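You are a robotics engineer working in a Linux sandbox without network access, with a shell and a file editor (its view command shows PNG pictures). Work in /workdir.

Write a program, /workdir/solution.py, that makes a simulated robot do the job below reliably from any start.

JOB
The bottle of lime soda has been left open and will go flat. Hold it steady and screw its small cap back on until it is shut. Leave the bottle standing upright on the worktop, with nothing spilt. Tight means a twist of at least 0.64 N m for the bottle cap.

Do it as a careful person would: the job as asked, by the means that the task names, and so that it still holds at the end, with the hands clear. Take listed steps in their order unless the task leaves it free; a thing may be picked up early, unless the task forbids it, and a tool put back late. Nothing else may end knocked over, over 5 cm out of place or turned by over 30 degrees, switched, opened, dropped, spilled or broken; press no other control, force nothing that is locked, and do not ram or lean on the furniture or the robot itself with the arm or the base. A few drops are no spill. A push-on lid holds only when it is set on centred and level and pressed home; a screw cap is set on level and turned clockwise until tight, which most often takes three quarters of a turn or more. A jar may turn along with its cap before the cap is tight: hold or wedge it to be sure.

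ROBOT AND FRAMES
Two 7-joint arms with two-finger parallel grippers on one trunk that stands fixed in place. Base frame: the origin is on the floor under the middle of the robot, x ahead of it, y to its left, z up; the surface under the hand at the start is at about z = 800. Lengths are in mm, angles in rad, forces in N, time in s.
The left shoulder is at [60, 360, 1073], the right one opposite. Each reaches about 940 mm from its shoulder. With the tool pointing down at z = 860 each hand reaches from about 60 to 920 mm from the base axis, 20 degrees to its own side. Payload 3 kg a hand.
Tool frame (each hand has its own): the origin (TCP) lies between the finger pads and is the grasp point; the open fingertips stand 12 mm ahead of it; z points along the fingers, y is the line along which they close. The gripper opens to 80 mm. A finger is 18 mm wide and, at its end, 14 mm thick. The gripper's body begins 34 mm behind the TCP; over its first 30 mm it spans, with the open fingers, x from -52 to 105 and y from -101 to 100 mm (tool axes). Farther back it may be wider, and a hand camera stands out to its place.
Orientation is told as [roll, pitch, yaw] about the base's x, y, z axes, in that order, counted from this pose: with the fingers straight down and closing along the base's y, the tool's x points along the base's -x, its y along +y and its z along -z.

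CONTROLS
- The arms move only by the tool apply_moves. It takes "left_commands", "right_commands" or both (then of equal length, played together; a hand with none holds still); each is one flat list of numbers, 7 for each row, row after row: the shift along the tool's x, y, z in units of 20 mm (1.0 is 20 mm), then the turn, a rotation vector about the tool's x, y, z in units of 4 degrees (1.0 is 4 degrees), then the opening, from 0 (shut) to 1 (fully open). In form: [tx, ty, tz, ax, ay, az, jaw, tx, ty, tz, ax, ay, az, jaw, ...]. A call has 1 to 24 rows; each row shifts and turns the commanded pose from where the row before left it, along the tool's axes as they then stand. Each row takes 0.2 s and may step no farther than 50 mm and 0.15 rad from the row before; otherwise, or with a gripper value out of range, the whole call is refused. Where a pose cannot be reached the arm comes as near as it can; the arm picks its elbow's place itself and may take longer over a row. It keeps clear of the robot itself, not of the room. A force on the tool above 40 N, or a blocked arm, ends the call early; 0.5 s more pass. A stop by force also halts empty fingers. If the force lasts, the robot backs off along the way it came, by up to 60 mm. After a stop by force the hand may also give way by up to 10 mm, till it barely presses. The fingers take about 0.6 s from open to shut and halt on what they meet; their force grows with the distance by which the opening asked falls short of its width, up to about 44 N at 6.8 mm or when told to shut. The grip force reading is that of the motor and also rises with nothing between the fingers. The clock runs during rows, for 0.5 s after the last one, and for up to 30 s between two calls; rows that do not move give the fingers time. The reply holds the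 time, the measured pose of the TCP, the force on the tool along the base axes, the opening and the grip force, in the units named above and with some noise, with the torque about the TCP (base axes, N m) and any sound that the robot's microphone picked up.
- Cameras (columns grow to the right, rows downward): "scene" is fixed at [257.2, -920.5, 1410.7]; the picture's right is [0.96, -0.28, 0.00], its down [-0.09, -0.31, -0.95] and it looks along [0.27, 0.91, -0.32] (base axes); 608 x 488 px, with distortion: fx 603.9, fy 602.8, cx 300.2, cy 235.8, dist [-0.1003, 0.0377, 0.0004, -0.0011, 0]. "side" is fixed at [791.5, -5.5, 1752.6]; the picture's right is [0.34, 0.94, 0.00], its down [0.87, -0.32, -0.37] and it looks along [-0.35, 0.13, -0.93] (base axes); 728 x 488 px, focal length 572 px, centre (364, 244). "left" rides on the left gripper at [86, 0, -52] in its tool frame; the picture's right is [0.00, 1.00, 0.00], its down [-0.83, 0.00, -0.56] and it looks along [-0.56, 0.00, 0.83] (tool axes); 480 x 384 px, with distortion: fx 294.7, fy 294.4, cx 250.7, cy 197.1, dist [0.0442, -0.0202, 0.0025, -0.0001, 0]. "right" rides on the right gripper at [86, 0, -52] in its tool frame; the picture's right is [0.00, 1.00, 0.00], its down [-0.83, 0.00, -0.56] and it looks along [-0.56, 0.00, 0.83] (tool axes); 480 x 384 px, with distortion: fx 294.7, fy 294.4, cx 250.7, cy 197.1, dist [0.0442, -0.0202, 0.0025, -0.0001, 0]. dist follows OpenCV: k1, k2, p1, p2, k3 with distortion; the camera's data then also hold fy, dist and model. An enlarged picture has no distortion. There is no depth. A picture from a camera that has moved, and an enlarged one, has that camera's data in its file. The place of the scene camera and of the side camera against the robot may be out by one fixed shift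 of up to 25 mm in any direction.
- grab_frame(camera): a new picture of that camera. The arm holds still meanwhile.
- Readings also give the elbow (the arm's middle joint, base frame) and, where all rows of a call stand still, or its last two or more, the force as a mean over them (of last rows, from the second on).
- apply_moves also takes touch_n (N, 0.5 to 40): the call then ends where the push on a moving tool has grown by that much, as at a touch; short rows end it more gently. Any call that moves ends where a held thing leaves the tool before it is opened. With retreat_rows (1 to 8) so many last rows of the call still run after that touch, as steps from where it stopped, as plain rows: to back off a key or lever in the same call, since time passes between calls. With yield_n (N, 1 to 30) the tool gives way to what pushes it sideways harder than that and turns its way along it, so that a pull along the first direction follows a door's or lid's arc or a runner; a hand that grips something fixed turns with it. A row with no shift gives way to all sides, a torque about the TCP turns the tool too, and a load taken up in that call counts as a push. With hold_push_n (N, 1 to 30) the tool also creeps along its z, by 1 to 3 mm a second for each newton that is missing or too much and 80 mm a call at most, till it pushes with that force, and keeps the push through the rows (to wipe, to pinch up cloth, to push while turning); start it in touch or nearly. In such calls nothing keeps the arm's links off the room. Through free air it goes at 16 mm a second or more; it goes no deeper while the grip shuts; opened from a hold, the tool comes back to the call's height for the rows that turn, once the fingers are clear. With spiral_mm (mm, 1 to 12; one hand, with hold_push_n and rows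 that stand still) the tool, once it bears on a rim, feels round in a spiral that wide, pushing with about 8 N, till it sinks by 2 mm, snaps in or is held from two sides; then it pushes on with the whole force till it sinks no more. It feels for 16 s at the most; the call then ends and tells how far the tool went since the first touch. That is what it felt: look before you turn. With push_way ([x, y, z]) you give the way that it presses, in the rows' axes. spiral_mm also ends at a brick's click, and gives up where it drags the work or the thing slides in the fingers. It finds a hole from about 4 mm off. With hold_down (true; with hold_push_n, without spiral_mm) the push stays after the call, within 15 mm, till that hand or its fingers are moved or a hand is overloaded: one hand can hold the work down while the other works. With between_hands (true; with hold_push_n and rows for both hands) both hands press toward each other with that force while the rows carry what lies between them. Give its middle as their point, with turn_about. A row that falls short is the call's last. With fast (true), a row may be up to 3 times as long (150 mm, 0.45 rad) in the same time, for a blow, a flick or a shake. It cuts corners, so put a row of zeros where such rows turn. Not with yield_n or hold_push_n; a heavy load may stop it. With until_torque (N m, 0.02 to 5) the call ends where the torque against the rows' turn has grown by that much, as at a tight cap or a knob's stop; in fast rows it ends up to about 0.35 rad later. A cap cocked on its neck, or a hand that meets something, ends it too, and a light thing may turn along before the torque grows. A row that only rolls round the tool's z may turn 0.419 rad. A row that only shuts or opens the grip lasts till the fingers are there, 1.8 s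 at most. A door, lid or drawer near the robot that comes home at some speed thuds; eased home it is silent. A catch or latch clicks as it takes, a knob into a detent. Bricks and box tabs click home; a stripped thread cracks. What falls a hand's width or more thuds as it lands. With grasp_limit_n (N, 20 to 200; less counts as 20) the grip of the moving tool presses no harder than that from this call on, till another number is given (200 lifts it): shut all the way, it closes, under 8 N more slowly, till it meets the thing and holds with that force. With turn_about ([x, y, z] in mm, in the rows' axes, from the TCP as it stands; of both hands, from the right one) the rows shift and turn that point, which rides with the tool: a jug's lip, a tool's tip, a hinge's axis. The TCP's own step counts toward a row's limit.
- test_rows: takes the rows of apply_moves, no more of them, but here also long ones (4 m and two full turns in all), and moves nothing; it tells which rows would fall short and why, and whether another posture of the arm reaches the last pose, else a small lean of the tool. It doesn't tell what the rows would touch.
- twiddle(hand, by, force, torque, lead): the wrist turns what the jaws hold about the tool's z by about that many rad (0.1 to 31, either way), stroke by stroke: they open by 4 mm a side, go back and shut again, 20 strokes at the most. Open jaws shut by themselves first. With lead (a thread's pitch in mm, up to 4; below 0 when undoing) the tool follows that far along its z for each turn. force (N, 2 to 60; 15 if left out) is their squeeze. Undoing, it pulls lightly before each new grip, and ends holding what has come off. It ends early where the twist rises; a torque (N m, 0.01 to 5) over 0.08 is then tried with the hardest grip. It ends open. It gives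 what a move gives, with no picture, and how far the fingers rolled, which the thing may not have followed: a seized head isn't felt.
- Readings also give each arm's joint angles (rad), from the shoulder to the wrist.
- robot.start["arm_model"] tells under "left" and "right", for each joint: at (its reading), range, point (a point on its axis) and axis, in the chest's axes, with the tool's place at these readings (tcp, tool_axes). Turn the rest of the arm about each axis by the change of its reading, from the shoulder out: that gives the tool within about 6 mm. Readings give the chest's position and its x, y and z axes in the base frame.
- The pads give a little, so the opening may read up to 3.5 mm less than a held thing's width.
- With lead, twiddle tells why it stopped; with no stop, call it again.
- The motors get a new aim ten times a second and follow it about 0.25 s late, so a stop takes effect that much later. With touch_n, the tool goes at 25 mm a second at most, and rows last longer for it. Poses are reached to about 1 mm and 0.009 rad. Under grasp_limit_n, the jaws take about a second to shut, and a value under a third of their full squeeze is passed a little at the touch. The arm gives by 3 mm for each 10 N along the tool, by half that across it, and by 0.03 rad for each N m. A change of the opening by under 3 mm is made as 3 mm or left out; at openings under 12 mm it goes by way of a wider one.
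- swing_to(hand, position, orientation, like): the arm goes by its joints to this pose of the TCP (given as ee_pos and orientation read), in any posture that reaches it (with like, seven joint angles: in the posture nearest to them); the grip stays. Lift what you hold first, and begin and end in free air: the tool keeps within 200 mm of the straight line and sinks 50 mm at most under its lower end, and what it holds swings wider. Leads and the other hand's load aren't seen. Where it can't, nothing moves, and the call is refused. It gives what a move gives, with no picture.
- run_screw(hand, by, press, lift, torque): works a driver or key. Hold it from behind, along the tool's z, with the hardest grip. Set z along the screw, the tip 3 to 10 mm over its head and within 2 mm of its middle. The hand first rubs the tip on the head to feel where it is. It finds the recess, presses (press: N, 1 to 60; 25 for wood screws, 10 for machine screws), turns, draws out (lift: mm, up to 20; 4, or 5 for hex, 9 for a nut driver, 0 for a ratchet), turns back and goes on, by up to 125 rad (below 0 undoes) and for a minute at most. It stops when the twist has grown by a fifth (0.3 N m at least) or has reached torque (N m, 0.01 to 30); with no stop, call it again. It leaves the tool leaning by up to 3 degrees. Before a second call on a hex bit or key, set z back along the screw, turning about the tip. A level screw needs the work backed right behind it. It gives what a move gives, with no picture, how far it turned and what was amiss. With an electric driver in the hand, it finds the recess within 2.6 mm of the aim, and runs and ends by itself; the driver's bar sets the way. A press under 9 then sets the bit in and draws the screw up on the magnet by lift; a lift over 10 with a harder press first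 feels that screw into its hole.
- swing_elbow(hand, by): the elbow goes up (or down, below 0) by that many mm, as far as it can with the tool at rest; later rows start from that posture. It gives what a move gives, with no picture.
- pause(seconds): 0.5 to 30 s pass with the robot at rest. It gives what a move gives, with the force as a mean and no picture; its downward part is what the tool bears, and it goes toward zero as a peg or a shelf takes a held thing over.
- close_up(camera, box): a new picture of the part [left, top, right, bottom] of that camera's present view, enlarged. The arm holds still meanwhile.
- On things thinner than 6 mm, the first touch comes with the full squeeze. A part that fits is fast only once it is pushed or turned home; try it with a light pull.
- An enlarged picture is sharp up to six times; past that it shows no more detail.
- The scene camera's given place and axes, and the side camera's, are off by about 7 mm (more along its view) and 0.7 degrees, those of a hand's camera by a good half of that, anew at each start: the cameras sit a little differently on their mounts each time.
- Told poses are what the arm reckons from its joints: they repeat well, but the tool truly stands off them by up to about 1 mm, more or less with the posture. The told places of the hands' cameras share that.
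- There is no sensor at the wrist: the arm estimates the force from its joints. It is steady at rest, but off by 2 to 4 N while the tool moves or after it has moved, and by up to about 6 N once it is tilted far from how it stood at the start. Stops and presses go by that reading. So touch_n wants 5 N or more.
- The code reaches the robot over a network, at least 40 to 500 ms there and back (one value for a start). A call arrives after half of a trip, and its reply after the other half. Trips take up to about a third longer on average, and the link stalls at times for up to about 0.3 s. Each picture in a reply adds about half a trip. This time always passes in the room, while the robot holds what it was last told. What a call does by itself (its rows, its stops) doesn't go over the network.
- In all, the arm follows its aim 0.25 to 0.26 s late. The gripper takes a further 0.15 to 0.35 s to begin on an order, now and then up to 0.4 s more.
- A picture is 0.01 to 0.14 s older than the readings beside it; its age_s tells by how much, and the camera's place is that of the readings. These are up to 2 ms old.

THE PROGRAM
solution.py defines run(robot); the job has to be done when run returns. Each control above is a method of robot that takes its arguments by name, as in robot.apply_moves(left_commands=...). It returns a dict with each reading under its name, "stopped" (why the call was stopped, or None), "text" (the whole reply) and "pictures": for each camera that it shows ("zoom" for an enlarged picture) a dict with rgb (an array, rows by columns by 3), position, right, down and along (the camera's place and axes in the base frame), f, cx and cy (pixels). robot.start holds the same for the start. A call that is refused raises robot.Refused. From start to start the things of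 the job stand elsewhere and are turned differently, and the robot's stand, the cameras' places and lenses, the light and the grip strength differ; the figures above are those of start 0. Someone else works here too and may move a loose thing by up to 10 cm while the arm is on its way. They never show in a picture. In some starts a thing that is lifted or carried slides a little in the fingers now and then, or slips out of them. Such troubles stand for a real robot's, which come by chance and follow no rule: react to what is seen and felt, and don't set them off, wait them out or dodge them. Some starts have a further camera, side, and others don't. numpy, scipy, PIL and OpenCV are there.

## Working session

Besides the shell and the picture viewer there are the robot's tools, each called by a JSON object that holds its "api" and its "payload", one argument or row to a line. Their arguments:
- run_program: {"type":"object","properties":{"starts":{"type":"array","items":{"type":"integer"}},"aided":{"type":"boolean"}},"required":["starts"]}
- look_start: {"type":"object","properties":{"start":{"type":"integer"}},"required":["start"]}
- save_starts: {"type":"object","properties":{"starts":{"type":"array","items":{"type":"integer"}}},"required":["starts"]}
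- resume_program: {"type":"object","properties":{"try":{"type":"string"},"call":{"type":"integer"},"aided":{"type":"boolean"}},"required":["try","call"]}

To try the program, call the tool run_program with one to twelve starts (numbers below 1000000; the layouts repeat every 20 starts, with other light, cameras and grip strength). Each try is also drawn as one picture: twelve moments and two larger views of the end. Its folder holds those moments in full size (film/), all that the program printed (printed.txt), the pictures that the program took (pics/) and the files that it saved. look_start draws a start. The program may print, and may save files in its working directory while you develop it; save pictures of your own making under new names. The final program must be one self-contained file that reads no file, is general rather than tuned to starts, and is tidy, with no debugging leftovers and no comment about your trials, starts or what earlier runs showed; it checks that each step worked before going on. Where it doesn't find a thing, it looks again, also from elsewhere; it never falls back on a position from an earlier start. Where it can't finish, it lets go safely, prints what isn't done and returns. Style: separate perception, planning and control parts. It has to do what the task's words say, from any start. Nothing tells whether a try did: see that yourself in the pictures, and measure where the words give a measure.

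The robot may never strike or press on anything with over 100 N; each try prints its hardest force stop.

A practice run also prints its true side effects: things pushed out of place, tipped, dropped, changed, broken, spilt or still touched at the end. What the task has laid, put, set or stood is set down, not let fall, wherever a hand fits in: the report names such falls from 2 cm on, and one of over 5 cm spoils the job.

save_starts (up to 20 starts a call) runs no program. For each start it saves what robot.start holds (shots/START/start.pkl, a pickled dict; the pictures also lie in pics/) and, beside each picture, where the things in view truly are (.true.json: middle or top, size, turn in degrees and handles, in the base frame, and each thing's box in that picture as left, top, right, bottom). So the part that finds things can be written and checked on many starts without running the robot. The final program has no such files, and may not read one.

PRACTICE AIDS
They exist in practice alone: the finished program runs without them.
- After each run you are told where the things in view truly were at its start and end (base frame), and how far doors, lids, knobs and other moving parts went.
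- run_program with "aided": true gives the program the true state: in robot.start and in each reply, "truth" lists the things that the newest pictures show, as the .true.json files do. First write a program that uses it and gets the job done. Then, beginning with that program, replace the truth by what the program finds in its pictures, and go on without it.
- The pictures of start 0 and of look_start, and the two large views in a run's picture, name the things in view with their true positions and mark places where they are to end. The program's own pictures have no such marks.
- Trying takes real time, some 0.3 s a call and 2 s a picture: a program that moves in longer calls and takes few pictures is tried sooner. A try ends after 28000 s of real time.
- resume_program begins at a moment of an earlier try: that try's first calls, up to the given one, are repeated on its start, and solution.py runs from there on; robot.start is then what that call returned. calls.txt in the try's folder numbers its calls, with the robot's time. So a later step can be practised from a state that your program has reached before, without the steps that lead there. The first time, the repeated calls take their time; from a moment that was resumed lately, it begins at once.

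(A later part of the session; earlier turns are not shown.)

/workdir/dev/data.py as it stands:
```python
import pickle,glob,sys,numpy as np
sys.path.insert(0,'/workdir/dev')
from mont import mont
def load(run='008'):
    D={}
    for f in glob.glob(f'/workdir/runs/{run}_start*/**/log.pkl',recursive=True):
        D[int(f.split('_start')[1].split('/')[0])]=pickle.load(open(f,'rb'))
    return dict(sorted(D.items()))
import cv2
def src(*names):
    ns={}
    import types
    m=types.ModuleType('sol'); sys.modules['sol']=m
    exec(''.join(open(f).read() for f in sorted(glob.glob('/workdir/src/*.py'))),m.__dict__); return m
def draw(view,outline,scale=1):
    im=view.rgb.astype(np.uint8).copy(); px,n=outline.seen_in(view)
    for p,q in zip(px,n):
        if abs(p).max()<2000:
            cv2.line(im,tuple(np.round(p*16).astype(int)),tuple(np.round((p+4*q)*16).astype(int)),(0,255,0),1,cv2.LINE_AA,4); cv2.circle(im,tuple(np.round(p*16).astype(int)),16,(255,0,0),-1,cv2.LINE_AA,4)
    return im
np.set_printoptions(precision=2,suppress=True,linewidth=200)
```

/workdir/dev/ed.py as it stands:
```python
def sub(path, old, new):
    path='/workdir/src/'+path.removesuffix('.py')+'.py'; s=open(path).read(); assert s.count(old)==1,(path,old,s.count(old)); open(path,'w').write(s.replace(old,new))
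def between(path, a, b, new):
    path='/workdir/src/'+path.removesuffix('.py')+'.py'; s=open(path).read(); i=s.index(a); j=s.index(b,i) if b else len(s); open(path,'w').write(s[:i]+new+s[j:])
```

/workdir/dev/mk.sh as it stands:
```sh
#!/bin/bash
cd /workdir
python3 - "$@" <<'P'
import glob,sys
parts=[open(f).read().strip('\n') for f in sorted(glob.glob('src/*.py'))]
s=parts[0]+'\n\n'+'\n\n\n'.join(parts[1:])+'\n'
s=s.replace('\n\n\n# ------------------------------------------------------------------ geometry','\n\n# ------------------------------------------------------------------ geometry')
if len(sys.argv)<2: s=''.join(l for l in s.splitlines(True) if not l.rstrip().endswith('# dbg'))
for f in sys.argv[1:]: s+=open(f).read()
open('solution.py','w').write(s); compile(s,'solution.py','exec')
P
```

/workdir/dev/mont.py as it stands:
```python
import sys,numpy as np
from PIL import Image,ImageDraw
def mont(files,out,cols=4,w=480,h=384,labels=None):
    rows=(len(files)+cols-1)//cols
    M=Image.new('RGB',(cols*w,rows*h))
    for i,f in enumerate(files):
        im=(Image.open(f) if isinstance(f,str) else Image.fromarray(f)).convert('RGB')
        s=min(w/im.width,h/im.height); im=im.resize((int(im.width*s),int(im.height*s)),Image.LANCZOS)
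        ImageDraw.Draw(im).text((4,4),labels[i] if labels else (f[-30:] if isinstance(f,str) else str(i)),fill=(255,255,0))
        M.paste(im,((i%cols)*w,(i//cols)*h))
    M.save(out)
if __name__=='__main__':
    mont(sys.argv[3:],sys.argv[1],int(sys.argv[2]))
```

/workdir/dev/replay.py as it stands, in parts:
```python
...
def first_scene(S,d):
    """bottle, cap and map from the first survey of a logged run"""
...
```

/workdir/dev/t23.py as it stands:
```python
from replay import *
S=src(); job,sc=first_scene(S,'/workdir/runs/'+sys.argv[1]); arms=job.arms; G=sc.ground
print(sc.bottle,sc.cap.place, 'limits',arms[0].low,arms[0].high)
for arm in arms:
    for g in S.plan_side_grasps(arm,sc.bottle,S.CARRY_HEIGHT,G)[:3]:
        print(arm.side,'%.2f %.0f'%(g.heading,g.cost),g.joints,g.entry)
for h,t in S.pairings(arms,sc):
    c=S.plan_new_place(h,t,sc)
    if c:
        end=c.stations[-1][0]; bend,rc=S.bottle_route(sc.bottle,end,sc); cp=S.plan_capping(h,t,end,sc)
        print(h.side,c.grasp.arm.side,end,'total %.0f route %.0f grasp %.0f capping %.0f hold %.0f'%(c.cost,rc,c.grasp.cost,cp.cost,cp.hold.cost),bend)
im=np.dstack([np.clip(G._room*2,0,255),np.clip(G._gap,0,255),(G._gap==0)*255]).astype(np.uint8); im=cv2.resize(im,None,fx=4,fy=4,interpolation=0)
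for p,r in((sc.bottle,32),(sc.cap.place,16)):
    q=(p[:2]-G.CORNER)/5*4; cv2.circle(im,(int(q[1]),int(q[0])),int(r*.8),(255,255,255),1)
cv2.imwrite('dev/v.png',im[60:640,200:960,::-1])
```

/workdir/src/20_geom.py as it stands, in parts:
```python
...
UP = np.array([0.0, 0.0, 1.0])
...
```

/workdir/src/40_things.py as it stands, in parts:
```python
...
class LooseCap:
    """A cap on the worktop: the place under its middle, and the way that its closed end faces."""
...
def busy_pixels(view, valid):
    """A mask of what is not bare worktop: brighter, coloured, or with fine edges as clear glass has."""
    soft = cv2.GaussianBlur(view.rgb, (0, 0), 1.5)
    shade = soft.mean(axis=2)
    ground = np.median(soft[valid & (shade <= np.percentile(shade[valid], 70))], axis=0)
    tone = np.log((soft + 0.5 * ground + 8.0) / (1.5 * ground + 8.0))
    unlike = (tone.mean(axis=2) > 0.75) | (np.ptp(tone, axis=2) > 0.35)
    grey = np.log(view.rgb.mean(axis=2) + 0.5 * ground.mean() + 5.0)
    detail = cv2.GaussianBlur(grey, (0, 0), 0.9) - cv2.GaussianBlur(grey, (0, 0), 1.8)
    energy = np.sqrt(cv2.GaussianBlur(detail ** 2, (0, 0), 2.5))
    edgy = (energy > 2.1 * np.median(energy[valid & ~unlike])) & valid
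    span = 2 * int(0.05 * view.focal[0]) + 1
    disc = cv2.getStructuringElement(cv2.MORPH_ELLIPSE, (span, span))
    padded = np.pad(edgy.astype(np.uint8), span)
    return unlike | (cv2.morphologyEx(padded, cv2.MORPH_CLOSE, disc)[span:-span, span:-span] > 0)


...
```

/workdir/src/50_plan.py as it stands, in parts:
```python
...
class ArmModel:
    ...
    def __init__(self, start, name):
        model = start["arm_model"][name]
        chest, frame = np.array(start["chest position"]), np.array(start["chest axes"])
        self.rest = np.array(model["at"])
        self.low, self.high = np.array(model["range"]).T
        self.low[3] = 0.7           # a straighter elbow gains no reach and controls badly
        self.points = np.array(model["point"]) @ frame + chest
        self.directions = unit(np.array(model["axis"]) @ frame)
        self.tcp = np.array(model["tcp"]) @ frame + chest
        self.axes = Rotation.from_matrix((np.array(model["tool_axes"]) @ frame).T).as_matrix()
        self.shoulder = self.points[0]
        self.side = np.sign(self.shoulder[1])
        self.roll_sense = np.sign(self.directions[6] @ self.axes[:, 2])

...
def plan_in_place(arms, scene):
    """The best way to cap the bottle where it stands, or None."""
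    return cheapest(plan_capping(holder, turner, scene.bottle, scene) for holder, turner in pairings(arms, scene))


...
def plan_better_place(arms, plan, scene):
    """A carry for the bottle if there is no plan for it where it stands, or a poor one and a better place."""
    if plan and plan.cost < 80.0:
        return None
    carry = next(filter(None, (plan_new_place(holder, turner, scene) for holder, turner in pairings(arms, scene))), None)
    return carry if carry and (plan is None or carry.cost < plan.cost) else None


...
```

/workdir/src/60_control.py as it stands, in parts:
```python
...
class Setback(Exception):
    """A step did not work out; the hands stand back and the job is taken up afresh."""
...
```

```bash
cd /workdir; cat > dev/t26.py <<'P'
from data import *
for d in sorted(glob.glob('/workdir/runs/'+sys.argv[1])):
    try: L=[e for e in pickle.load(open(d+'/log.pkl','rb'))['log'] if e['kind']=='call']
    except Exception: continue
    for i,e in enumerate(L):
        if e['name']=='swing_to' and 'approach_bottle' in e['who']:
            h=e['kw']['hand']; k=h+'_joint angles'; last=[x for x in L[i+1:i+16] if 'approach_bottle' in x['who'] and x['name']=='apply_moves'][-1]
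            print(d.split('/')[-1],h[0],np.array(e['reply'][k]),np.array(L[i+1]['reply'][k]),np.array(last['reply'][k])[:3],int(last['reply'][h+'_ee_pos'][2]))
P
python3 dev/t26.py '02[69]_start*'
```

```text
026_start10 r [-0.64 -0.09  1.06  2.13  2.05  0.99  0.93] [-0.41  0.69  0.85  2.13  2.    0.89  0.19] [-0.02  0.95  0.8 ] 937
026_start10 l [-1.28 -0.44  0.8   2.42  1.75  1.9   1.03] [-1.15  0.66  0.79  2.39  1.31  1.18  0.34] [-0.87  0.82  0.91] 887
026_start13 r [-0.82 -0.09  1.06  2.14  2.04  1.    0.94] [-0.59  0.69  0.86  2.14  2.    0.9   0.18] [-0.2   0.94  0.8 ] 937
026_start13 l [-1.02 -0.48  0.81  2.45  1.94  1.61  1.07] [-0.92  0.65  0.79  2.38  1.63  1.09  0.22] [-0.6   0.85  0.86] 887
026_start3 l [-0.69 -0.49  0.87  2.43  2.13  1.31  1.06] [-0.68  0.53  0.92  2.41  2.    1.03  0.15] [-0.28  0.78  0.87] 938
026_start3 l [-1.   -0.45  0.83  2.42  1.94  1.59  1.07] [-0.88  0.67  0.79  2.36  1.63  1.09  0.22] [-0.56  0.87  0.86] 887
026_start3 l [-1.   -0.47  0.82  2.44  1.94  1.61  1.07] [-0.89  0.67  0.8   2.37  1.63  1.09  0.21] [-0.56  0.87  0.86] 887
026_start9 l [-0.67 -1.11  0.54  2.92  2.15  1.28  1.29] [-0.3   0.25  0.1   2.89  2.22  1.56 -0.02] [-0.12  0.41  0.28] 888
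029_start14 r [-0.37  0.53  1.31  1.73  2.17  0.3   0.42] [-0.16  0.92  0.93  1.83  2.28  0.67 -0.07] [0.36 1.23 0.8 ] 937
029_start14 l [-1.07 -0.53  0.78  2.49  1.93  1.66  1.08] [-1.02  0.64  0.8   2.42  1.61  1.11  0.2 ] [-0.7   0.83  0.88] 887
029_start15 l [-1.18 -0.48  0.78  2.45  1.74  1.94  1.03] [-1.08  0.65  0.8   2.42  1.28  1.19  0.33] [-0.8   0.81  0.93] 887
029_start16 r [-1.33  0.15  1.8   2.03  2.68  0.44  0.27] [-2.48 -0.45  2.85  2.23  2.86  1.14  0.25] [-2.45 -0.59  2.83] 938
029_start16 r [-1.3   0.16  1.77  2.03  2.69  0.44  0.26] [-2.48 -0.45  2.86  2.23  2.86  1.14  0.25] [-2.46 -0.57  2.84] 938
029_start16 l [-0.77  0.47  0.96  1.71  1.4   1.06  1.12] [-0.63  0.93  0.78  1.72  1.32  1.    0.68] [-0.29  1.11  0.8 ] 937
029_start16 l [-0.54 -0.99  0.61  2.84  2.21  1.24  1.23] [-0.91  0.45  0.83  2.78  2.16  1.27 -0.14] [-0.58  0.7   0.86] 887
029_start17 r [-1.11 -0.43  0.92  2.37  2.13  1.26  1.04] [-1.03  0.56  0.9   2.35  2.    1.    0.15] [-0.64  0.83  0.86] 937
029_start17 l [-1.   -0.45  0.84  2.42  1.94  1.59  1.06] [-0.89  0.68  0.8   2.36  1.62  1.08  0.21] [-0.55  0.87  0.85] 888
029_start18 l [-0.41  0.67  1.3   1.59  2.1   0.2   0.38] [-0.27  1.01  0.96  1.71  2.24  0.59 -0.06] [0.34 1.34 0.77] 937
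029_start18 l [-0.76 -0.51  0.79  2.47  2.11  1.31  1.06] [-0.71  0.62  0.76  2.4   1.98  1.09  0.06] [-0.38  0.84  0.78] 887
029_start19 l [-1.23 -0.4   0.84  2.38  1.75  1.85  1.04] [-1.05  0.69  0.79  2.34  1.32  1.16  0.35] [-0.77  0.85  0.9 ] 888
029_start3 l [-0.69 -0.49  0.87  2.43  2.13  1.31  1.06] [-0.67  0.53  0.91  2.41  2.    1.03  0.15] [-0.28  0.78  0.86] 938
029_start3 l [-1.   -0.46  0.83  2.43  1.94  1.59  1.07] [-0.88  0.67  0.79  2.36  1.63  1.09  0.22] [-0.56  0.86  0.86] 888
029_start6 l [-0.86  0.34  1.18  1.79  2.73  0.34  0.07] [-0.63  0.79  0.84  1.97  2.68  0.83 -0.28] [-0.2   1.17  0.71] 938
029_start6 l [-1.1  -0.54  0.79  2.49  1.94  1.68  1.08] [-1.03  0.64  0.8   2.42  1.61  1.11  0.21] [-0.7   0.83  0.88] 887
```

```bash
cd /workdir/dev; cat > e32.py <<'P'
from ed import *
sub('40_things','edgy = (energy > 2.1 * np.median(energy[valid & ~unlike])) & valid','''grain, marbling = 1.75 * np.median(energy[valid & ~unlike]), 0.013
    edgy = (energy > np.hypot(grain, marbling)) & valid''')
sub('50_plan','''        self.low[3] = 0.7           # a straighter elbow gains no reach and controls badly
''','''        self.low[3] = 0.7           # a straighter elbow gains no reach and controls badly
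        self.high[2] = 1.4          # with the upper arm rolled farther, the shoulder may flip over on the way down
''')
P
python3 e32.py; cd ..; python3 dev/t23.py 029_start16
cat > dev/t27.py <<'P'
from replay import *
S=src(); ims=[]; lab=[]; seen=set()
for d in sorted(glob.glob('/workdir/runs/'+sys.argv[1])):
    st=int(d.split('start')[1])
    if st in seen: continue
    try: job,sc=first_scene(S,d)
    except Exception as e: continue
    if len(job.tiles)<8: continue
    seen.add(st); G=sc.ground; arms=job.arms
    plan=S.plan_in_place(arms,sc); c=S.plan_better_place(arms,plan,sc)
    print(st,sc.bottle[:2],plan and (round(plan.cost),plan.hold.arm.side),c and (round(c.cost),c.grasp.arm.side,c.stations[-1][0][:2],c.grasp.entry[:3]),flush=True)
    im=np.dstack([np.clip(G._room*2,0,255),np.clip(G._gap,0,255),(G._gap==0)*255]).astype(np.uint8); im=cv2.resize(im,None,fx=4,fy=4,interpolation=0)
    for p,r in [(sc.bottle,32),(sc.cap.place,16)]+[(s[0],4) for s in (c.stations if c else [])]:
        q=(p[:2]-G.CORNER)/5*4; cv2.circle(im,(int(q[1]),int(q[0])),int(r*.8),(255,255,255),2)
    ims.append(im[100:620,200:960]); lab.append(str(st))
mont(ims,'/workdir/dev/v.png',4,380,260,lab)
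P
python3 dev/t27.py '02[69]_start*'
```

```text
[789.49  23.31 800.  ] [676.97 -79.37 800.  ] limits [-2.86 -1.73 -2.86  0.7  -2.86 -0.58 -3.65] [2.86 1.73 1.4  3.04 2.86 3.12 2.08]
1.0 -1.13 27 [-0.33  1.07  0.86  1.5   1.64  0.65  0.49] [-0.97  0.32  1.17  1.91  1.64  0.9   0.99]
1.0 -0.96 46 [-0.32  1.03  0.86  1.54  1.99  0.59  0.22] [-1.13  0.08  1.32  2.05  1.98  0.85  0.89]
1.0 -0.61 46 [-0.29  0.98  0.83  1.61  2.69  0.66 -0.33] [-0.97 -0.39  1.24  2.18  2.59  0.69  0.83]
-1.0 0.83 107 [-0.2   1.05  0.83  1.46  2.32  0.55 -0.03] [-0.99 -0.01  1.32  2.05  2.27  0.69  0.75]
-1.0 1.01 151 [-0.21  1.07  0.84  1.44  1.94  0.57  0.28] [-0.97  0.25  1.3   1.96  1.9   0.71  0.84]
-1.0 1.18 180 [-0.22  1.11  0.84  1.4   1.59  0.65  0.55] [-0.81  0.39  1.11  1.83  1.59  0.84  1.  ]
1.0 1.0 [590.  80. 800.] total 122 route 62 grasp 27 capping 22 hold 18 [689.75  51.65 800.  ]
-1.0 1.0 [ 570. -160.  800.] total 231 route 107 grasp 27 capping 88 hold 31 [619.75  11.65 800.  ]
10 [640.31 164.7 ] None (74, np.float64(1.0), array([590., 160.]), array([-1.28, -0.62,  0.86]))
13 [721.27  55.29] None (74, np.float64(1.0), array([650.,  20.]), array([-0.92, -0.61,  1.  ]))
3 [608.16 -69.1 ] None (93, np.float64(1.0), array([630.,  60.]), array([-0.82, -0.57,  0.96]))
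9 [575.35 160.48] (57, np.float64(1.0)) None
14 [657.33 297.39] None (118, np.float64(1.0), array([630., 120.]), array([-1.51, -0.66,  0.84]))
15 [550.74 108.91] (21, np.float64(1.0)) None
16 [789.49  23.31] None (122, np.float64(1.0), array([590.,  80.]), array([-0.97,  0.32,  1.17]))
17 [ 748.67 -171.78] None (146, np.float64(-1.0), array([630.,  60.]), array([-1.05, -0.66,  0.96]))
18 [ 769.16 -220.46] None (155, np.float64(-1.0), array([650.,  20.]), array([-1.14, -0.63,  0.98]))
19 [592.65 123.28] (26, np.float64(1.0)) None
6 [911.31 132.36] None (205, np.float64(1.0), array([630., 120.]), array([-0.9 ,  0.37,  1.23]))
```

View /workdir/dev/v.png

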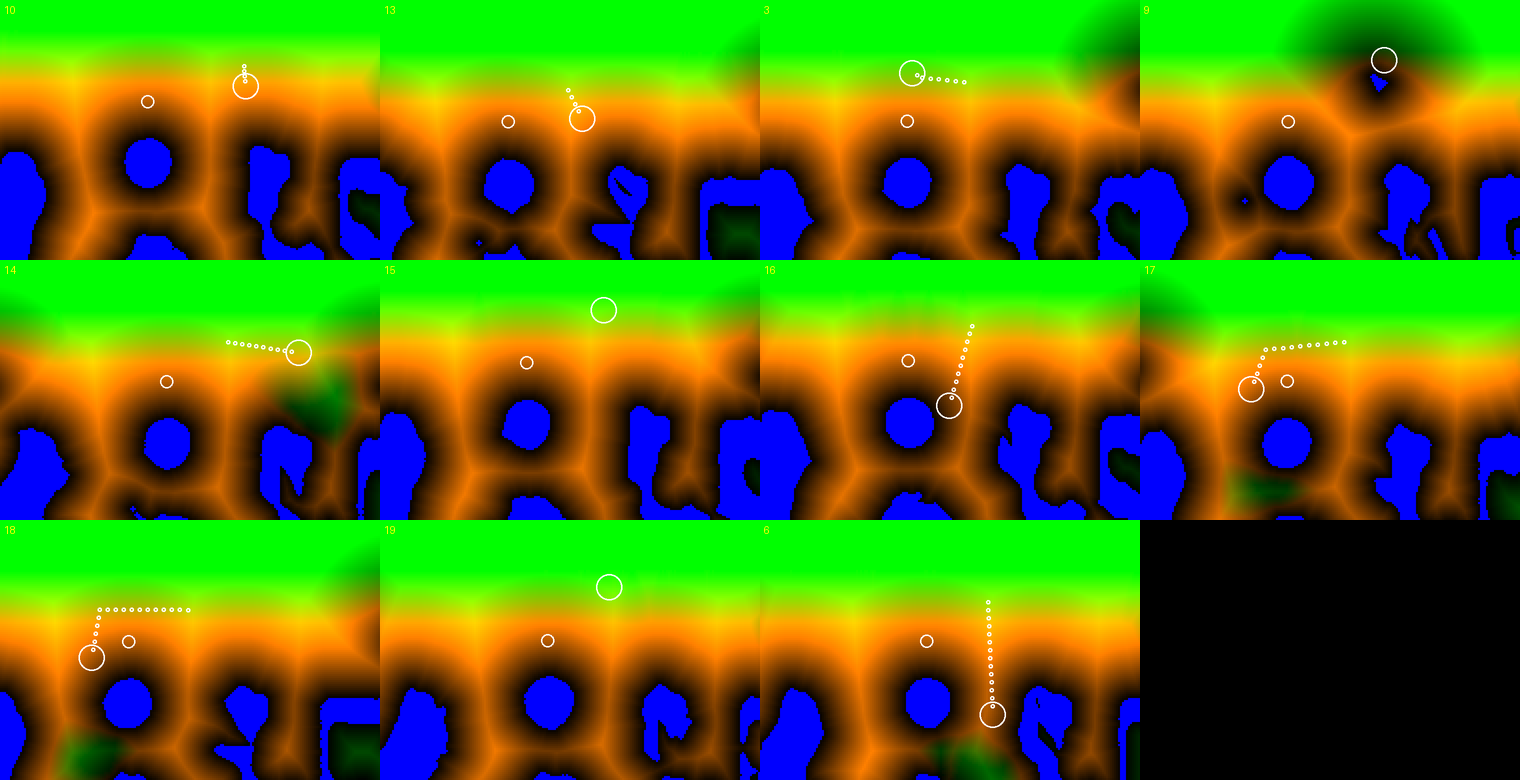

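```bash
cd /workdir; cat > dev/x20.py <<'P'

# faults: a wrong first bottle place, a wrong first cap place, a setback right after seating, then a doubtful twist
_survey, _screw = survey, screw_cap
N = dict(survey=0, screw=0)
def survey(hands):
    s = _survey(hands); N['survey'] += 1
    if N['survey'] == 1: s.bottle = s.bottle + [40.0, 45.0, 0.0]; print('FAULT bottle')
    if N['survey'] == 2: s.cap = LooseCap(s.cap.place + [-30.0, -40.0, 0.0], UP); print('FAULT cap')
    return s
def screw_cap(hand, holder, edge):
    N['screw'] += 1
    if N['screw'] == 1: raise Setback('FAULT after seating')
    t = _screw(hand, holder, edge)
    if N['screw'] == 2: print('FAULT twist', t); return 0.7
    return t
P
dev/mk.sh dev/x20.py dev/tail.py
```

```text
(no output)
```

{"api": "run_program", "payload": {
  "starts": [0,19],
  "aided": true
}}

```text
start 0: the program ran to its end; ended at 685 s after 513 calls; force stops 0; side effects: none; picture: runs/030_start0/film.png
truly, at the start (base frame, mm): bottle of lime soda middle [578.0, 144.0, 907.0], turned -95.0 degrees
truly, at the end (base frame, mm): bottle of lime soda middle [577.0, 144.0, 907.0], turned -88.0 degrees; bottle cap middle [577.0, 144.0, 1010.0], turned 151.0 degrees
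truly, parts that move: kitchen scale tare button slides from 0 (shut) to 2 (open) mm: -0 at the start, -0 to -0 on the way, -0 at the end; kettle switch turns from 0 (shut) to 14 (open) degrees: 0 at the start, 0 to 0 on the way, 0 at the end; top drawer slides from 0 (shut) to 360 (open) mm: 0 at the start, 0 to 0 on the way, 0 at the end; electric kettle lid turns from 0 (shut) to 82 (open) degrees: -0 at the start, -0 to -0 on the way, -0 at the end; middle drawer slides from 0 (shut) to 360 (open) mm: 0 at the start, 0 to 0 on the way, 0 at the end
neck 0.89 0.93 0.48
cap 1.00 hollow 0.99 cos 0.72
FAULT bottle
plan [616.98 191.48] [730.1  -77.94] None (85, 1, array([630., 140.]))
Setback: the bottle doesn't stand where it did.
neck 0.88 0.93 0.48
cap 1.00 hollow 0.99 cos 0.72
FAULT cap
plan [576.92 145.97] [ 699.99 -118.67] (57, 1) None
facets [58.6, 57.5, 58.9] -9 57.2
Setback: the cap doesn't lie where it did.
neck 0.93 0.93 0.49
cap 0.98 hollow 0.99 cos 0.72
plan [576.45 146.76] [729.2  -78.19] (28, 1) None
facets [57.2, 58.9, 58.6] 1 57.5
seat [ -0.18   0.2  206.58] [-0.51  0.04 14.32 -0.  ]
Setback: FAULT after seating.
neck 0.86 0.47 0.88
plan [577.01 146.47] None (46, 1) None
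facets [57.2, 58.6, 58.9] -1 57.2
capped [578.43 143.94 205.8 ] 0.91
seat [  0.4    0.04 206.61] [-0.66  0.05 14.39 -0.01]
twists 27 49 56 63 76 82 87 87 94 idle 0.12
FAULT twist 0.8964961285986123
twist 0.70 57.2
capped [578.4  144.49 200.65] 0.89
Setback: the cap is not surely tight.
neck 0.90 0.54 0.98
plan [576.09 146.18] None (54, 1) None
facets [57.2, 58.6, 58.9] -1 57.0
capped [578.6  144.7  200.53] 0.9
twists -11 43 73 95 102 idle 0.15
twist 0.90 57.0
capped [578.25 144.85 200.63] 0.87
Done: the cap is tight and the bottle stands upright.

start 19: the program ran to its end; ended at 642 s after 545 calls; force stops 0; side effects: soda bottle tipped; soda bottle was pushed out of place; soda bottle was dropped, not set down; picture: runs/030_start19/film.png
truly, at the start (base frame, mm): bottle of lime soda middle [596.0, 120.0, 907.0], turned -65.0 degrees; glass mug middle [866.0, 266.0, 847.0], turned 118.0 degrees
truly, at the end (base frame, mm): bottle of lime soda middle [433.0, -659.0, 32.0], turned -75.0 degrees; glass mug middle [866.0, 266.0, 847.0], turned 118.0 degrees
truly, parts that move: kitchen scale tare button slides from 0 (shut) to 2 (open) mm: -0 at the start, -0 to -0 on the way, -0 at the end; kettle switch turns from 0 (shut) to 14 (open) degrees: 0 at the start, 0 to 0 on the way, 0 at the end; top drawer slides from 0 (shut) to 360 (open) mm: 0 at the start, 0 to 0 on the way, 0 at the end; electric kettle lid turns from 0 (shut) to 82 (open) degrees: -0 at the start, -0 to -0 on the way, -0 at the end; middle drawer slides from 0 (shut) to 360 (open) mm: 0 at the start, 0 to 0 on the way, 0 at the end
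neck 0.86 0.99 0.56
cap 1.00 hollow 0.97 cos 0.78
FAULT bottle
plan [633.38 166.12] [727.33 -29.56] None (80, 1, array([630., 120.]))
Setback: the bottle doesn't stand where it did.
neck 0.82 0.99 0.56
cap 1.00 hollow 0.97 cos 0.78
FAULT cap
plan [593.23 120.9 ] [697.06 -69.59] (23, 1) None
facets [58.5, 57.7, 57.7] -15 57.3
Setback: the cap doesn't lie where it did.
neck 0.86 0.99 0.55
cap 1.00 hollow 0.97 cos 0.78
plan [592.18 121.25] [727.12 -29.11] (26, 1) None
facets [56.9, 58.1, 58.1] -0 56.9
seat [ -0.27   0.64 206.3 ] [-1.09  0.   14.9  -0.  ]
Setback: FAULT after seating.
neck 0.94 0.47 0.90
plan [591.05 123.58] None (18, -1) None
facets [58.5, 58.1, 56.9] 11 56.6
capped [595.  120.2 205.5] 0.98
seat [  0.06  -0.1  206.53] [-1.87  0.08 14.17 -0.  ]
twists 13 55 66 78 69 84 97 110 idle 0.04
FAULT twist 0.9718362138450138
twist 0.70 56.6
capped [594.79 120.09 200.38] 0.96
Setback: the cap is not surely tight.
neck 0.94 0.54 0.91
plan [590.82 122.86] None (17, -1) None
facets [56.6, 58.1, 58.5] -1 56.2
capped [595.45 119.46 200.34] 0.89
twists -4 42 83 88 idle 0.18
twist 0.72 60.5
capped [594.81 119.07 201.53] 1.0
Setback: the cap is not surely tight.
Impasse: no upright bottle is to be seen.
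Not done: the cap is not screwed on tight.
```

```bash
cd /workdir; python3 dev/calls.py 030_start19 400 470 | grep -v "pause\|close_up" | sed 's/<cap_bottle//; s/<advance//' | cut -c1-250 | tail -52
```

```text
419 516.5 r grip<grip_bottle<hold_bottle 1 {} [592.7, 117.0, 888.0] [1.19, 1.571, -0.689] F [-2.7, -2.6, 0.7] T [-0.17, -0.15, -0.16] w 56.6 20.7   
420 517.8 r grip<release_bottle<hold_bottle 1 {'grasp_limit_n': 200.0} [592.7, 117.0, 888.0] [1.325, 1.571, -0.555] F [-2.4, -2.2, 0.8] T [-0.25, -0.16, -0.14] w 79.6 0.0   
421 518.6 r grip<release_bottle<hold_bottle 1 {} [592.7, 117.0, 887.9] [1.307, 1.571, -0.573] F [-2.4, -2.2, 0.7] T [-0.24, -0.16, -0.15] w 79.6 0.1   
422 520.2 r move<grip_bottle<hold_bottle 5 {} [592.5, 117.0, 887.9] [1.007, 1.567, -1.047] F [-1.3, -1.2, 1.4] T [-0.21, -0.16, 0.06] w 79.6 0.1   
423 522.4 r grip<grip_bottle<hold_bottle 1 {'grasp_limit_n': 24.0} [592.4, 117.0, 888.1] [0.792, 1.571, -1.26] F [-1.2, -1.5, 1.6] T [-0.25, -0.21, 0.05] w 58.1 19.6   
424 523.2 r grip<grip_bottle<hold_bottle 1 {} [592.4, 117.0, 888.1] [0.808, 1.571, -1.244] F [-1.4, -1.6, 2.0] T [-0.12, -0.21, 0.11] w 58.1 19.9   
425 524.6 r grip<release_bottle<hold_bottle 1 {'grasp_limit_n': 200.0} [592.4, 117.0, 888.1] [0.852, 1.571, -1.201] F [-1.3, -1.6, 1.4] T [-0.24, -0.16, 0.1] w 80.0 0.0   
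426 525.5 r grip<release_bottle<hold_bottle 1 {} [592.4, 117.0, 888.1] [0.866, 1.571, -1.188] F [-1.3, -1.6, 1.5] T [-0.24, -0.17, 0.1] w 80.0 0.0   
427 527.9 r move<grip_bottle<hold_bottle 9 {} [593.1, 117.4, 888.2] [-1.878, 1.571, 2.705] F [-2.4, -2.5, 1.1] T [-0.31, -0.23, -0.21] w 80.0 0.1   
428 530.3 r grip<grip_bottle<hold_bottle 1 {'grasp_limit_n': 24.0} [593.3, 117.3, 888.2] [2.405, 1.571, 0.704] F [-2.2, -2.8, 0.9] T [-0.26, -0.21, -0.2] w 58.5 20.2   
429 531.2 r grip<grip_bottle<hold_bottle 1 {} [593.2, 117.3, 888.2] [2.321, 1.571, 0.619] F [-1.9, -2.7, 0.9] T [-0.18, -0.17, -0.16] w 58.5 19.4   
430 532.4 r grip<release_bottle<hold_bottle 1 {'grasp_limit_n': 200.0} [593.2, 117.3, 888.3] [2.454, 1.571, 0.752] F [-2.2, -2.7, 0.9] T [-0.28, -0.19, -0.16] w 79.6 0.0   
431 533.2 r grip<release_bottle<hold_bottle 1 {} [593.2, 117.3, 888.2] [2.461, 1.571, 0.759] F [-2.2, -2.8, 0.9] T [-0.29, -0.19, -0.17] w 79.6 0.1   
432 534.6 r move<grip_bottle<hold_bottle 4 {} [593.4, 116.5, 887.8] [1.984, 1.569, 0.117] F [-2.3, -2.0, 0.2] T [-0.21, -0.23, -0.12] w 79.6 0.0   
433 536.9 r grip<grip_bottle<hold_bottle 1 {'grasp_limit_n': 28.0} [593.2, 116.6, 888.0] [2.39, 1.571, 0.515] F [-1.7, -2.4, 1.2] T [-0.36, -0.21, -0.04] w 56.2 24.7   
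434 537.7 r grip<grip_bottle<hold_bottle 1 {} [593.2, 116.6, 888.0] [2.302, 1.571, 0.427] F [-2.2, -3.5, 1.1] T [-0.28, -0.2, -0.01] w 56.2 25.2   
435 539.5 l swing<set_cap_on 0 {} [591.1, 122.3, 1220.2] [0.0, 0.003, -0.419] F [-0.1, 0.1, -0.9] T [-0.01, -0.03, 0.0] w 80.0 0.1   
436 541.6 l move<hover_over_neck<look_at_capped_neck 7 {} [594.3, 120.8, 1063.9] [-0.002, 0.002, -0.417] F [-1.9, 0.8, 0.9] T [-0.02, -0.28, 0.02] w 80.0 0.1   
      fit fit_capped_neck look_at_capped_neck [595.45 119.46 200.34] 0.89
      fit fit_capped_neck look_at_capped_neck [590.34 122.06 205.58] 0.49
439 544.8 l grip<grip_on_neck<screw_cap 1 {'grasp_limit_n': 200.0} [594.4, 120.7, 1064.2] [-0.002, 0.002, -0.417] F [-1.5, 1.0, 0.8] T [-0.04, -0.25, -0.01] w 48.0 0.0   
440 545.6 l grip<grip_on_neck<screw_cap 1 {} [594.4, 120.7, 1064.2] [-0.002, 0.002, -0.417] F [-1.5, 1.0, 0.7] T [-0.04, -0.24, -0.02] w 48.0 0.0   
441 547.1 l move<grip_on_neck<screw_cap 4 {} [595.5, 120.0, 1017.7] [-0.002, 0.002, -0.417] F [-1.5, 0.6, -1.9] T [0.14, -0.07, 0.04] w 48.0 0.1   
442 548.7 l roll<grip_on_neck<screw_cap 5 {} [595.7, 120.0, 1017.7] [-0.002, -0.002, 1.511] F [-1.9, 0.9, -1.6] T [-0.03, -0.23, 0.02] w 48.0 0.0   
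443 549.5 l move<grip_on_neck<screw_cap 1 {} [595.1, 119.0, 1014.1] [-0.002, -0.002, 1.506] F [-0.1, -0.3, 0.0] T [0.09, -0.02, 0.1] w 48.0 0.0   
444 550.3 l move<grip_on_neck<screw_cap 1 {} [595.6, 119.9, 1015.5] [-0.002, -0.002, 1.505] F [-1.2, 0.6, -1.0] T [0.04, -0.28, 0.08] w 48.0 0.1   
445 551.2 l move<grip_on_neck<screw_cap 1 {} [595.1, 118.9, 1014.3] [-0.002, -0.002, 1.505] F [-1.2, 1.6, 0.0] T [0.01, -0.22, 0.15] w 48.0 0.0   
446 552.0 l roll<grip_on_neck<screw_cap 1 {} [595.4, 119.2, 1014.3] [-0.002, -0.002, 1.466] F [-1.8, 1.0, -0.7] T [0.0, -0.3, 0.13] w 48.0 0.1   
447 552.8 l roll<grip_on_neck<screw_cap 1 {} [595.4, 119.2, 1014.4] [-0.002, -0.002, 1.424] F [-1.7, 0.4, 1.3] T [-0.05, -0.26, 0.16] w 48.0 0.2   
448 553.6 l roll<grip_on_neck<screw_cap 1 {} [595.3, 119.1, 1014.4] [-0.002, -0.002, 1.384] F [-3.5, 2.1, -0.3] T [-0.19, -0.27, 0.23] w 48.0 0.1   
449 554.5 l roll<grip_on_neck<screw_cap 1 {} [595.3, 119.1, 1014.4] [-0.002, -0.002, 1.344] F [-0.8, 1.5, -1.3] T [-0.07, -0.14, 0.21] w 48.0 0.1   
450 556.2 l grip<grip_on_neck<screw_cap 1 {'grasp_limit_n': 200.0} [595.6, 118.8, 1014.6] [0.0, -0.002, 1.348] F [-2.3, 1.5, 0.0] T [0.13, -0.06, 0.12] w 30.0 55.9   
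451 557.0 l grip<grip_on_neck<screw_cap 1 {} [595.6, 118.8, 1014.6] [0.0, -0.002, 1.348] F [-2.4, 1.5, -0.2] T [0.07, -0.09, 0.12] w 30.0 55.5   
452 558.0 l roll<screw_cap<screw_cap 24 {'until_torque': 0.35} [595.1, 119.2, 1015.0] [0.003, 0.002, 1.311] F [-1.8, 0.8, -0.2] T [0.01, -0.07, -0.36] w 30.0 56.0  stopped in row 2 (left hand): the torque grew by the amount asked; the commanded pose 
453 558.9 l roll<tighten<screw_cap 1 {} [595.2, 119.4, 1015.0] [0.002, 0.002, 1.288] F [-1.0, 0.3, -0.2] T [0.01, -0.12, 0.14] w 30.0 55.1   
454 559.7 l roll<tighten<screw_cap 1 {} [595.4, 119.5, 1015.0] [0.002, 0.002, 1.263] F [0.2, 0.4, 0.7] T [-0.02, -0.03, 0.61] w 30.0 55.7   
455 560.5 l roll<tighten<screw_cap 1 {} [595.6, 119.6, 1014.9] [0.002, 0.002, 1.23] F [-0.1, -1.5, -0.5] T [0.04, -0.11, 1.02] w 30.0 56.5   
456 561.5 l roll<tighten<screw_cap 1 {} [595.8, 119.3, 1014.9] [0.003, 0.002, 1.192] F [-0.1, 0.2, 0.4] T [0.0, -0.1, 1.07] w 30.0 56.0   
457 563.0 l grip<lift_off 1 {'grasp_limit_n': 200.0} [595.8, 119.1, 1014.6] [0.002, 0.002, 1.161] F [-1.6, 2.3, 2.1] T [-0.12, -0.31, 0.05] w 48.0 0.0   
458 564.3 l grip<lift_off 1 {} [595.7, 119.1, 1014.6] [0.002, 0.002, 1.161] F [-1.7, 2.2, 2.2] T [-0.1, -0.32, 0.04] w 48.0 0.1   
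459 566.1 l feel<lift_off 6 {'touch_n': 8.0} [595.3, 119.2, 1044.4] [0.002, 0.002, 1.161] F [-0.7, 0.8, -1.0] T [0.07, -0.12, 0.02] w 48.0 0.2   
460 567.5 l move<draw_back<lift_off 1 {} [595.4, 119.3, 1063.6] [0.002, 0.002, 1.161] F [-1.8, 1.1, -1.2] T [-0.02, -0.24, 0.06] w 48.0 0.1   
461 570.5 l roll<hover_over_neck<look_at_capped_neck 12 {} [595.7, 118.5, 1063.8] [-0.002, 0.005, -1.199] F [0.0, 0.8, -0.8] T [0.02, -0.14, 0.06] w 48.0 0.1   
462 572.9 l move<hover_over_neck<look_at_capped_neck 9 {} [593.9, 121.2, 1063.9] [-0.004, -0.003, -0.419] F [-2.2, 0.2, -0.1] T [0.09, -0.23, 0.02] w 48.0 0.0   
      fit fit_capped_neck look_at_capped_neck [594.81 119.07 201.53] 1.0
      fit fit_capped_neck look_at_capped_neck [593.27 119.84 202.98] 0.7
465 576.1 l grip<stand_back 1 {'grasp_limit_n': 200.0} [593.9, 121.3, 1063.9] [-0.004, -0.004, -0.42] F [-2.1, 0.1, 0.0] T [0.1, -0.22, 0.03] w 80.0 0.0   
466 577.5 l grip<stand_back 1 {} [593.9, 121.3, 1063.9] [-0.004, -0.004, -0.42] F [-2.2, 0.1, 0.0] T [0.1, -0.23, 0.02] w 80.0 0.0   
467 579.1 l move<rise<swing 5 {} [593.1, 120.6, 1219.4] [-0.004, -0.004, -0.42] F [-0.7, 0.6, -1.1] T [0.02, -0.12, 0.03] w 80.0 0.1   
468 581.2 l swing<wait_at<stand_back 0 {} [419.9, 440.1, 1220.3] [-0.003, -0.003, -0.002] F [-2.3, 0.5, -0.8] T [0.0, -0.28, 0.01] w 80.0 0.0   
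469 586.8 r grip<release_bottle<back_off 1 {'grasp_limit_n': 200.0} [593.4, 116.9, 888.1] [1.68, 1.571, -0.209] F [-1.9, -1.3, 0.1] T [-0.11, -0.15, 0.13] w 80.0 0.0   
470 587.7 r grip<release_bottle<back_off 1 {} [593.5, 116.6, 888.1] [1.887, 1.571, -0.002] F [-2.3, -0.9, 0.7] T [-0.35, -0.3, 0.04] w 80.0 0.1   
```

View /workdir/runs/030_start19/film.png

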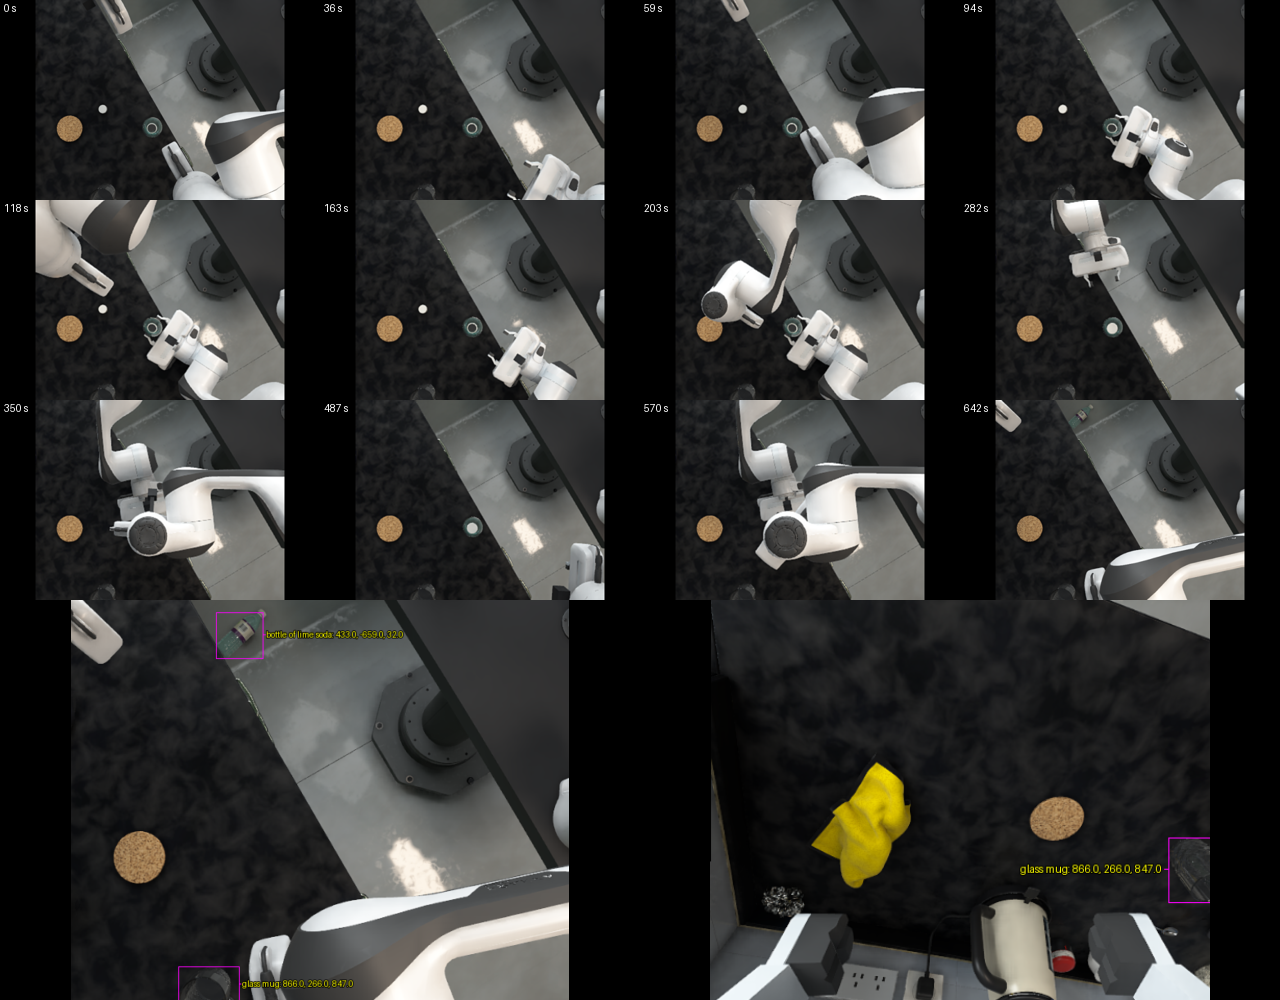

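```bash
cd /workdir; python3 dev/calls.py 030_start19 469 480 | grep -v "pause\|close_up" | sed 's/<cap_bottle//; s/<advance//' | cut -c1-230; python3 - <<'P'
import pickle,numpy as np
L=[e for e in pickle.load(open('/workdir/runs/030_start19/log.pkl','rb'))['log'] if e['kind']=='call']
for n in list(range(434,435))+list(range(450,460))+list(range(468,474)):
    r=L[n-1]['reply']; t={x['name']:x for x in r.get('truth') or []}; b=t.get('bottle of lime soda')
    print(n,r.get('right_ee_pos'),r.get('right_grip_width'),r.get('right_gripper_force'),r.get('right_contact_force'),r.get('right_ft_torque'),b and (b['centre'],b['yaw'],b['tilt']))
P
```

```text
469 586.8 r grip<release_bottle<back_off 1 {'grasp_limit_n': 200.0} [593.4, 116.9, 888.1] [1.68, 1.571, -0.209] F [-1.9, -1.3, 0.1] T [-0.11, -0.15, 0.13] w 80.0 0.0   
470 587.7 r grip<release_bottle<back_off 1 {} [593.5, 116.6, 888.1] [1.887, 1.571, -0.002] F [-2.3, -0.9, 0.7] T [-0.35, -0.3, 0.04] w 80.0 0.1   
471 589.3 r move<back_off<stand_back 5 {} [567.1, 34.8, 888.1] [2.047, 1.571, 0.159] F [-1.0, -1.3, -0.6] T [-0.12, -0.05, -0.06] w 80.0 0.2   
472 591.5 r move<draw_back<rise 8 {} [566.4, 35.0, 1063.2] [-0.457, 1.57, -2.344] F [-2.2, -2.9, -5.4] T [-0.04, -0.27, -0.07] w 80.0 0.0   
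473 593.2 r move<rise<stand_back 5 {} [567.0, 33.8, 1220.7] [-0.463, 1.567, -2.349] F [-2.4, -2.0, -4.4] T [-0.23, -0.23, -0.31] w 80.0 0.1   
474 596.9 r swing<wait_at<survey 0 {} [560.3, -230.3, 1218.2] [0.002, -0.004, -0.004] F [-1.2, 0.6, -4.8] T [-0.17, -0.25, 0.05] w 80.0 0.1   
475 598.7 l swing<wait_at<survey 0 {} [560.2, 229.3, 1220.2] [0.0, 0.002, 0.0] F [-0.8, 0.2, -1.2] T [0.03, -0.08, 0.11] w 80.0 0.0   
477 grab_frame whole_view<survey<survey [('bottle o', [541.0, -221.0, 1216.0], 90.0, 90), ('bottle c', [439.0, -220.0, 1215.0], -91.0, 90)]
      fit fit_mount_error whole_view [ 0.18 -0.26  0.09  0.    0.   -0.  ] 0.94
479 grab_frame whole_view<survey<survey [('bottle o', [541.0, -221.0, 1216.0], 90.0, 90), ('bottle c', [439.0, -220.0, 1215.0], -91.0, 90)]
      fit fit_mount_error whole_view [-0.21 -0.12  0.07  0.   -0.    0.  ] 0.72
434 [593.2, 116.6, 888.0] 56.2 25.2 [-2.2, -3.5, 1.1] [-0.28, -0.2, -0.01] ([595.0, 120.0, 907.0], -63.0, 0)
450 [593.7, 116.2, 888.1] 56.2 25.1 [0.3, -3.6, 2.4] [-0.26, -0.12, -0.08] ([595.0, 119.0, 907.0], -63.0, 0)
451 [593.6, 116.2, 888.1] 56.2 25.2 [0.2, -3.8, 2.3] [-0.25, -0.09, -0.12] ([595.0, 119.0, 907.0], -63.0, 0)
452 [593.5, 116.5, 888.1] 56.2 25.2 [-0.8, -3.8, 2.1] [-0.42, -0.18, 0.35] ([595.0, 119.0, 907.0], -63.0, 0)
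453 [593.6, 116.7, 888.0] 56.2 24.9 [-2.6, -2.1, 0.9] [-0.3, -0.2, -0.05] ([595.0, 119.0, 907.0], -63.0, 0)
454 [593.9, 116.9, 888.2] 56.2 24.7 [-2.2, -1.2, -0.3] [-0.24, -0.33, -0.48] ([595.0, 119.0, 907.0], -64.0, 0)
455 [594.1, 116.8, 888.2] 56.2 24.7 [-3.3, -0.7, 0.3] [-0.21, -0.29, -0.88] ([596.0, 119.0, 907.0], -65.0, 0)
456 [594.2, 116.8, 888.2] 57.3 31.2 [-2.2, -0.4, 0.6] [-0.22, -0.24, -0.93] ([596.0, 119.0, 907.0], -65.0, 0)
457 [593.6, 116.2, 888.2] 58.1 31.9 [-2.8, -4.7, -0.4] [-0.13, -0.25, -0.03] ([595.0, 118.0, 907.0], -63.0, 0)
458 [593.6, 116.1, 888.2] 58.9 31.5 [-1.9, -2.3, -0.5] [-0.14, -0.31, -0.02] ([595.0, 118.0, 907.0], -63.0, 0)
459 [593.6, 116.1, 888.2] 60.1 31.8 [-3.4, -4.9, -0.6] [-0.13, -0.21, -0.03] ([595.0, 118.0, 907.0], -63.0, 0)
468 [593.7, 116.6, 888.2] 62.0 29.0 [-1.4, -2.7, 0.6] [-0.31, -0.3, 0.07] ([595.0, 119.0, 907.0], -63.0, 0)
469 [593.4, 116.9, 888.1] 80.0 0.0 [-1.9, -1.3, 0.1] [-0.11, -0.15, 0.13] ([601.0, 112.0, 907.0], -54.0, 0)
470 [593.5, 116.6, 888.1] 80.0 0.1 [-2.3, -0.9, 0.7] [-0.35, -0.3, 0.04] ([601.0, 112.0, 907.0], -54.0, 0)
471 [567.1, 34.8, 888.1] 80.0 0.2 [-1.0, -1.3, -0.6] [-0.12, -0.05, -0.06] ([577.0, 34.0, 907.0], -63.0, 0)
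472 [566.4, 35.0, 1063.2] 80.0 0.0 [-2.2, -2.9, -5.4] [-0.04, -0.27, -0.07] ([574.0, 30.0, 1082.0], -54.0, 0)
473 [567.0, 33.8, 1220.7] 80.0 0.1 [-2.4, -2.0, -4.4] [-0.23, -0.23, -0.31] ([574.0, 29.0, 1240.0], -54.0, 0)
```

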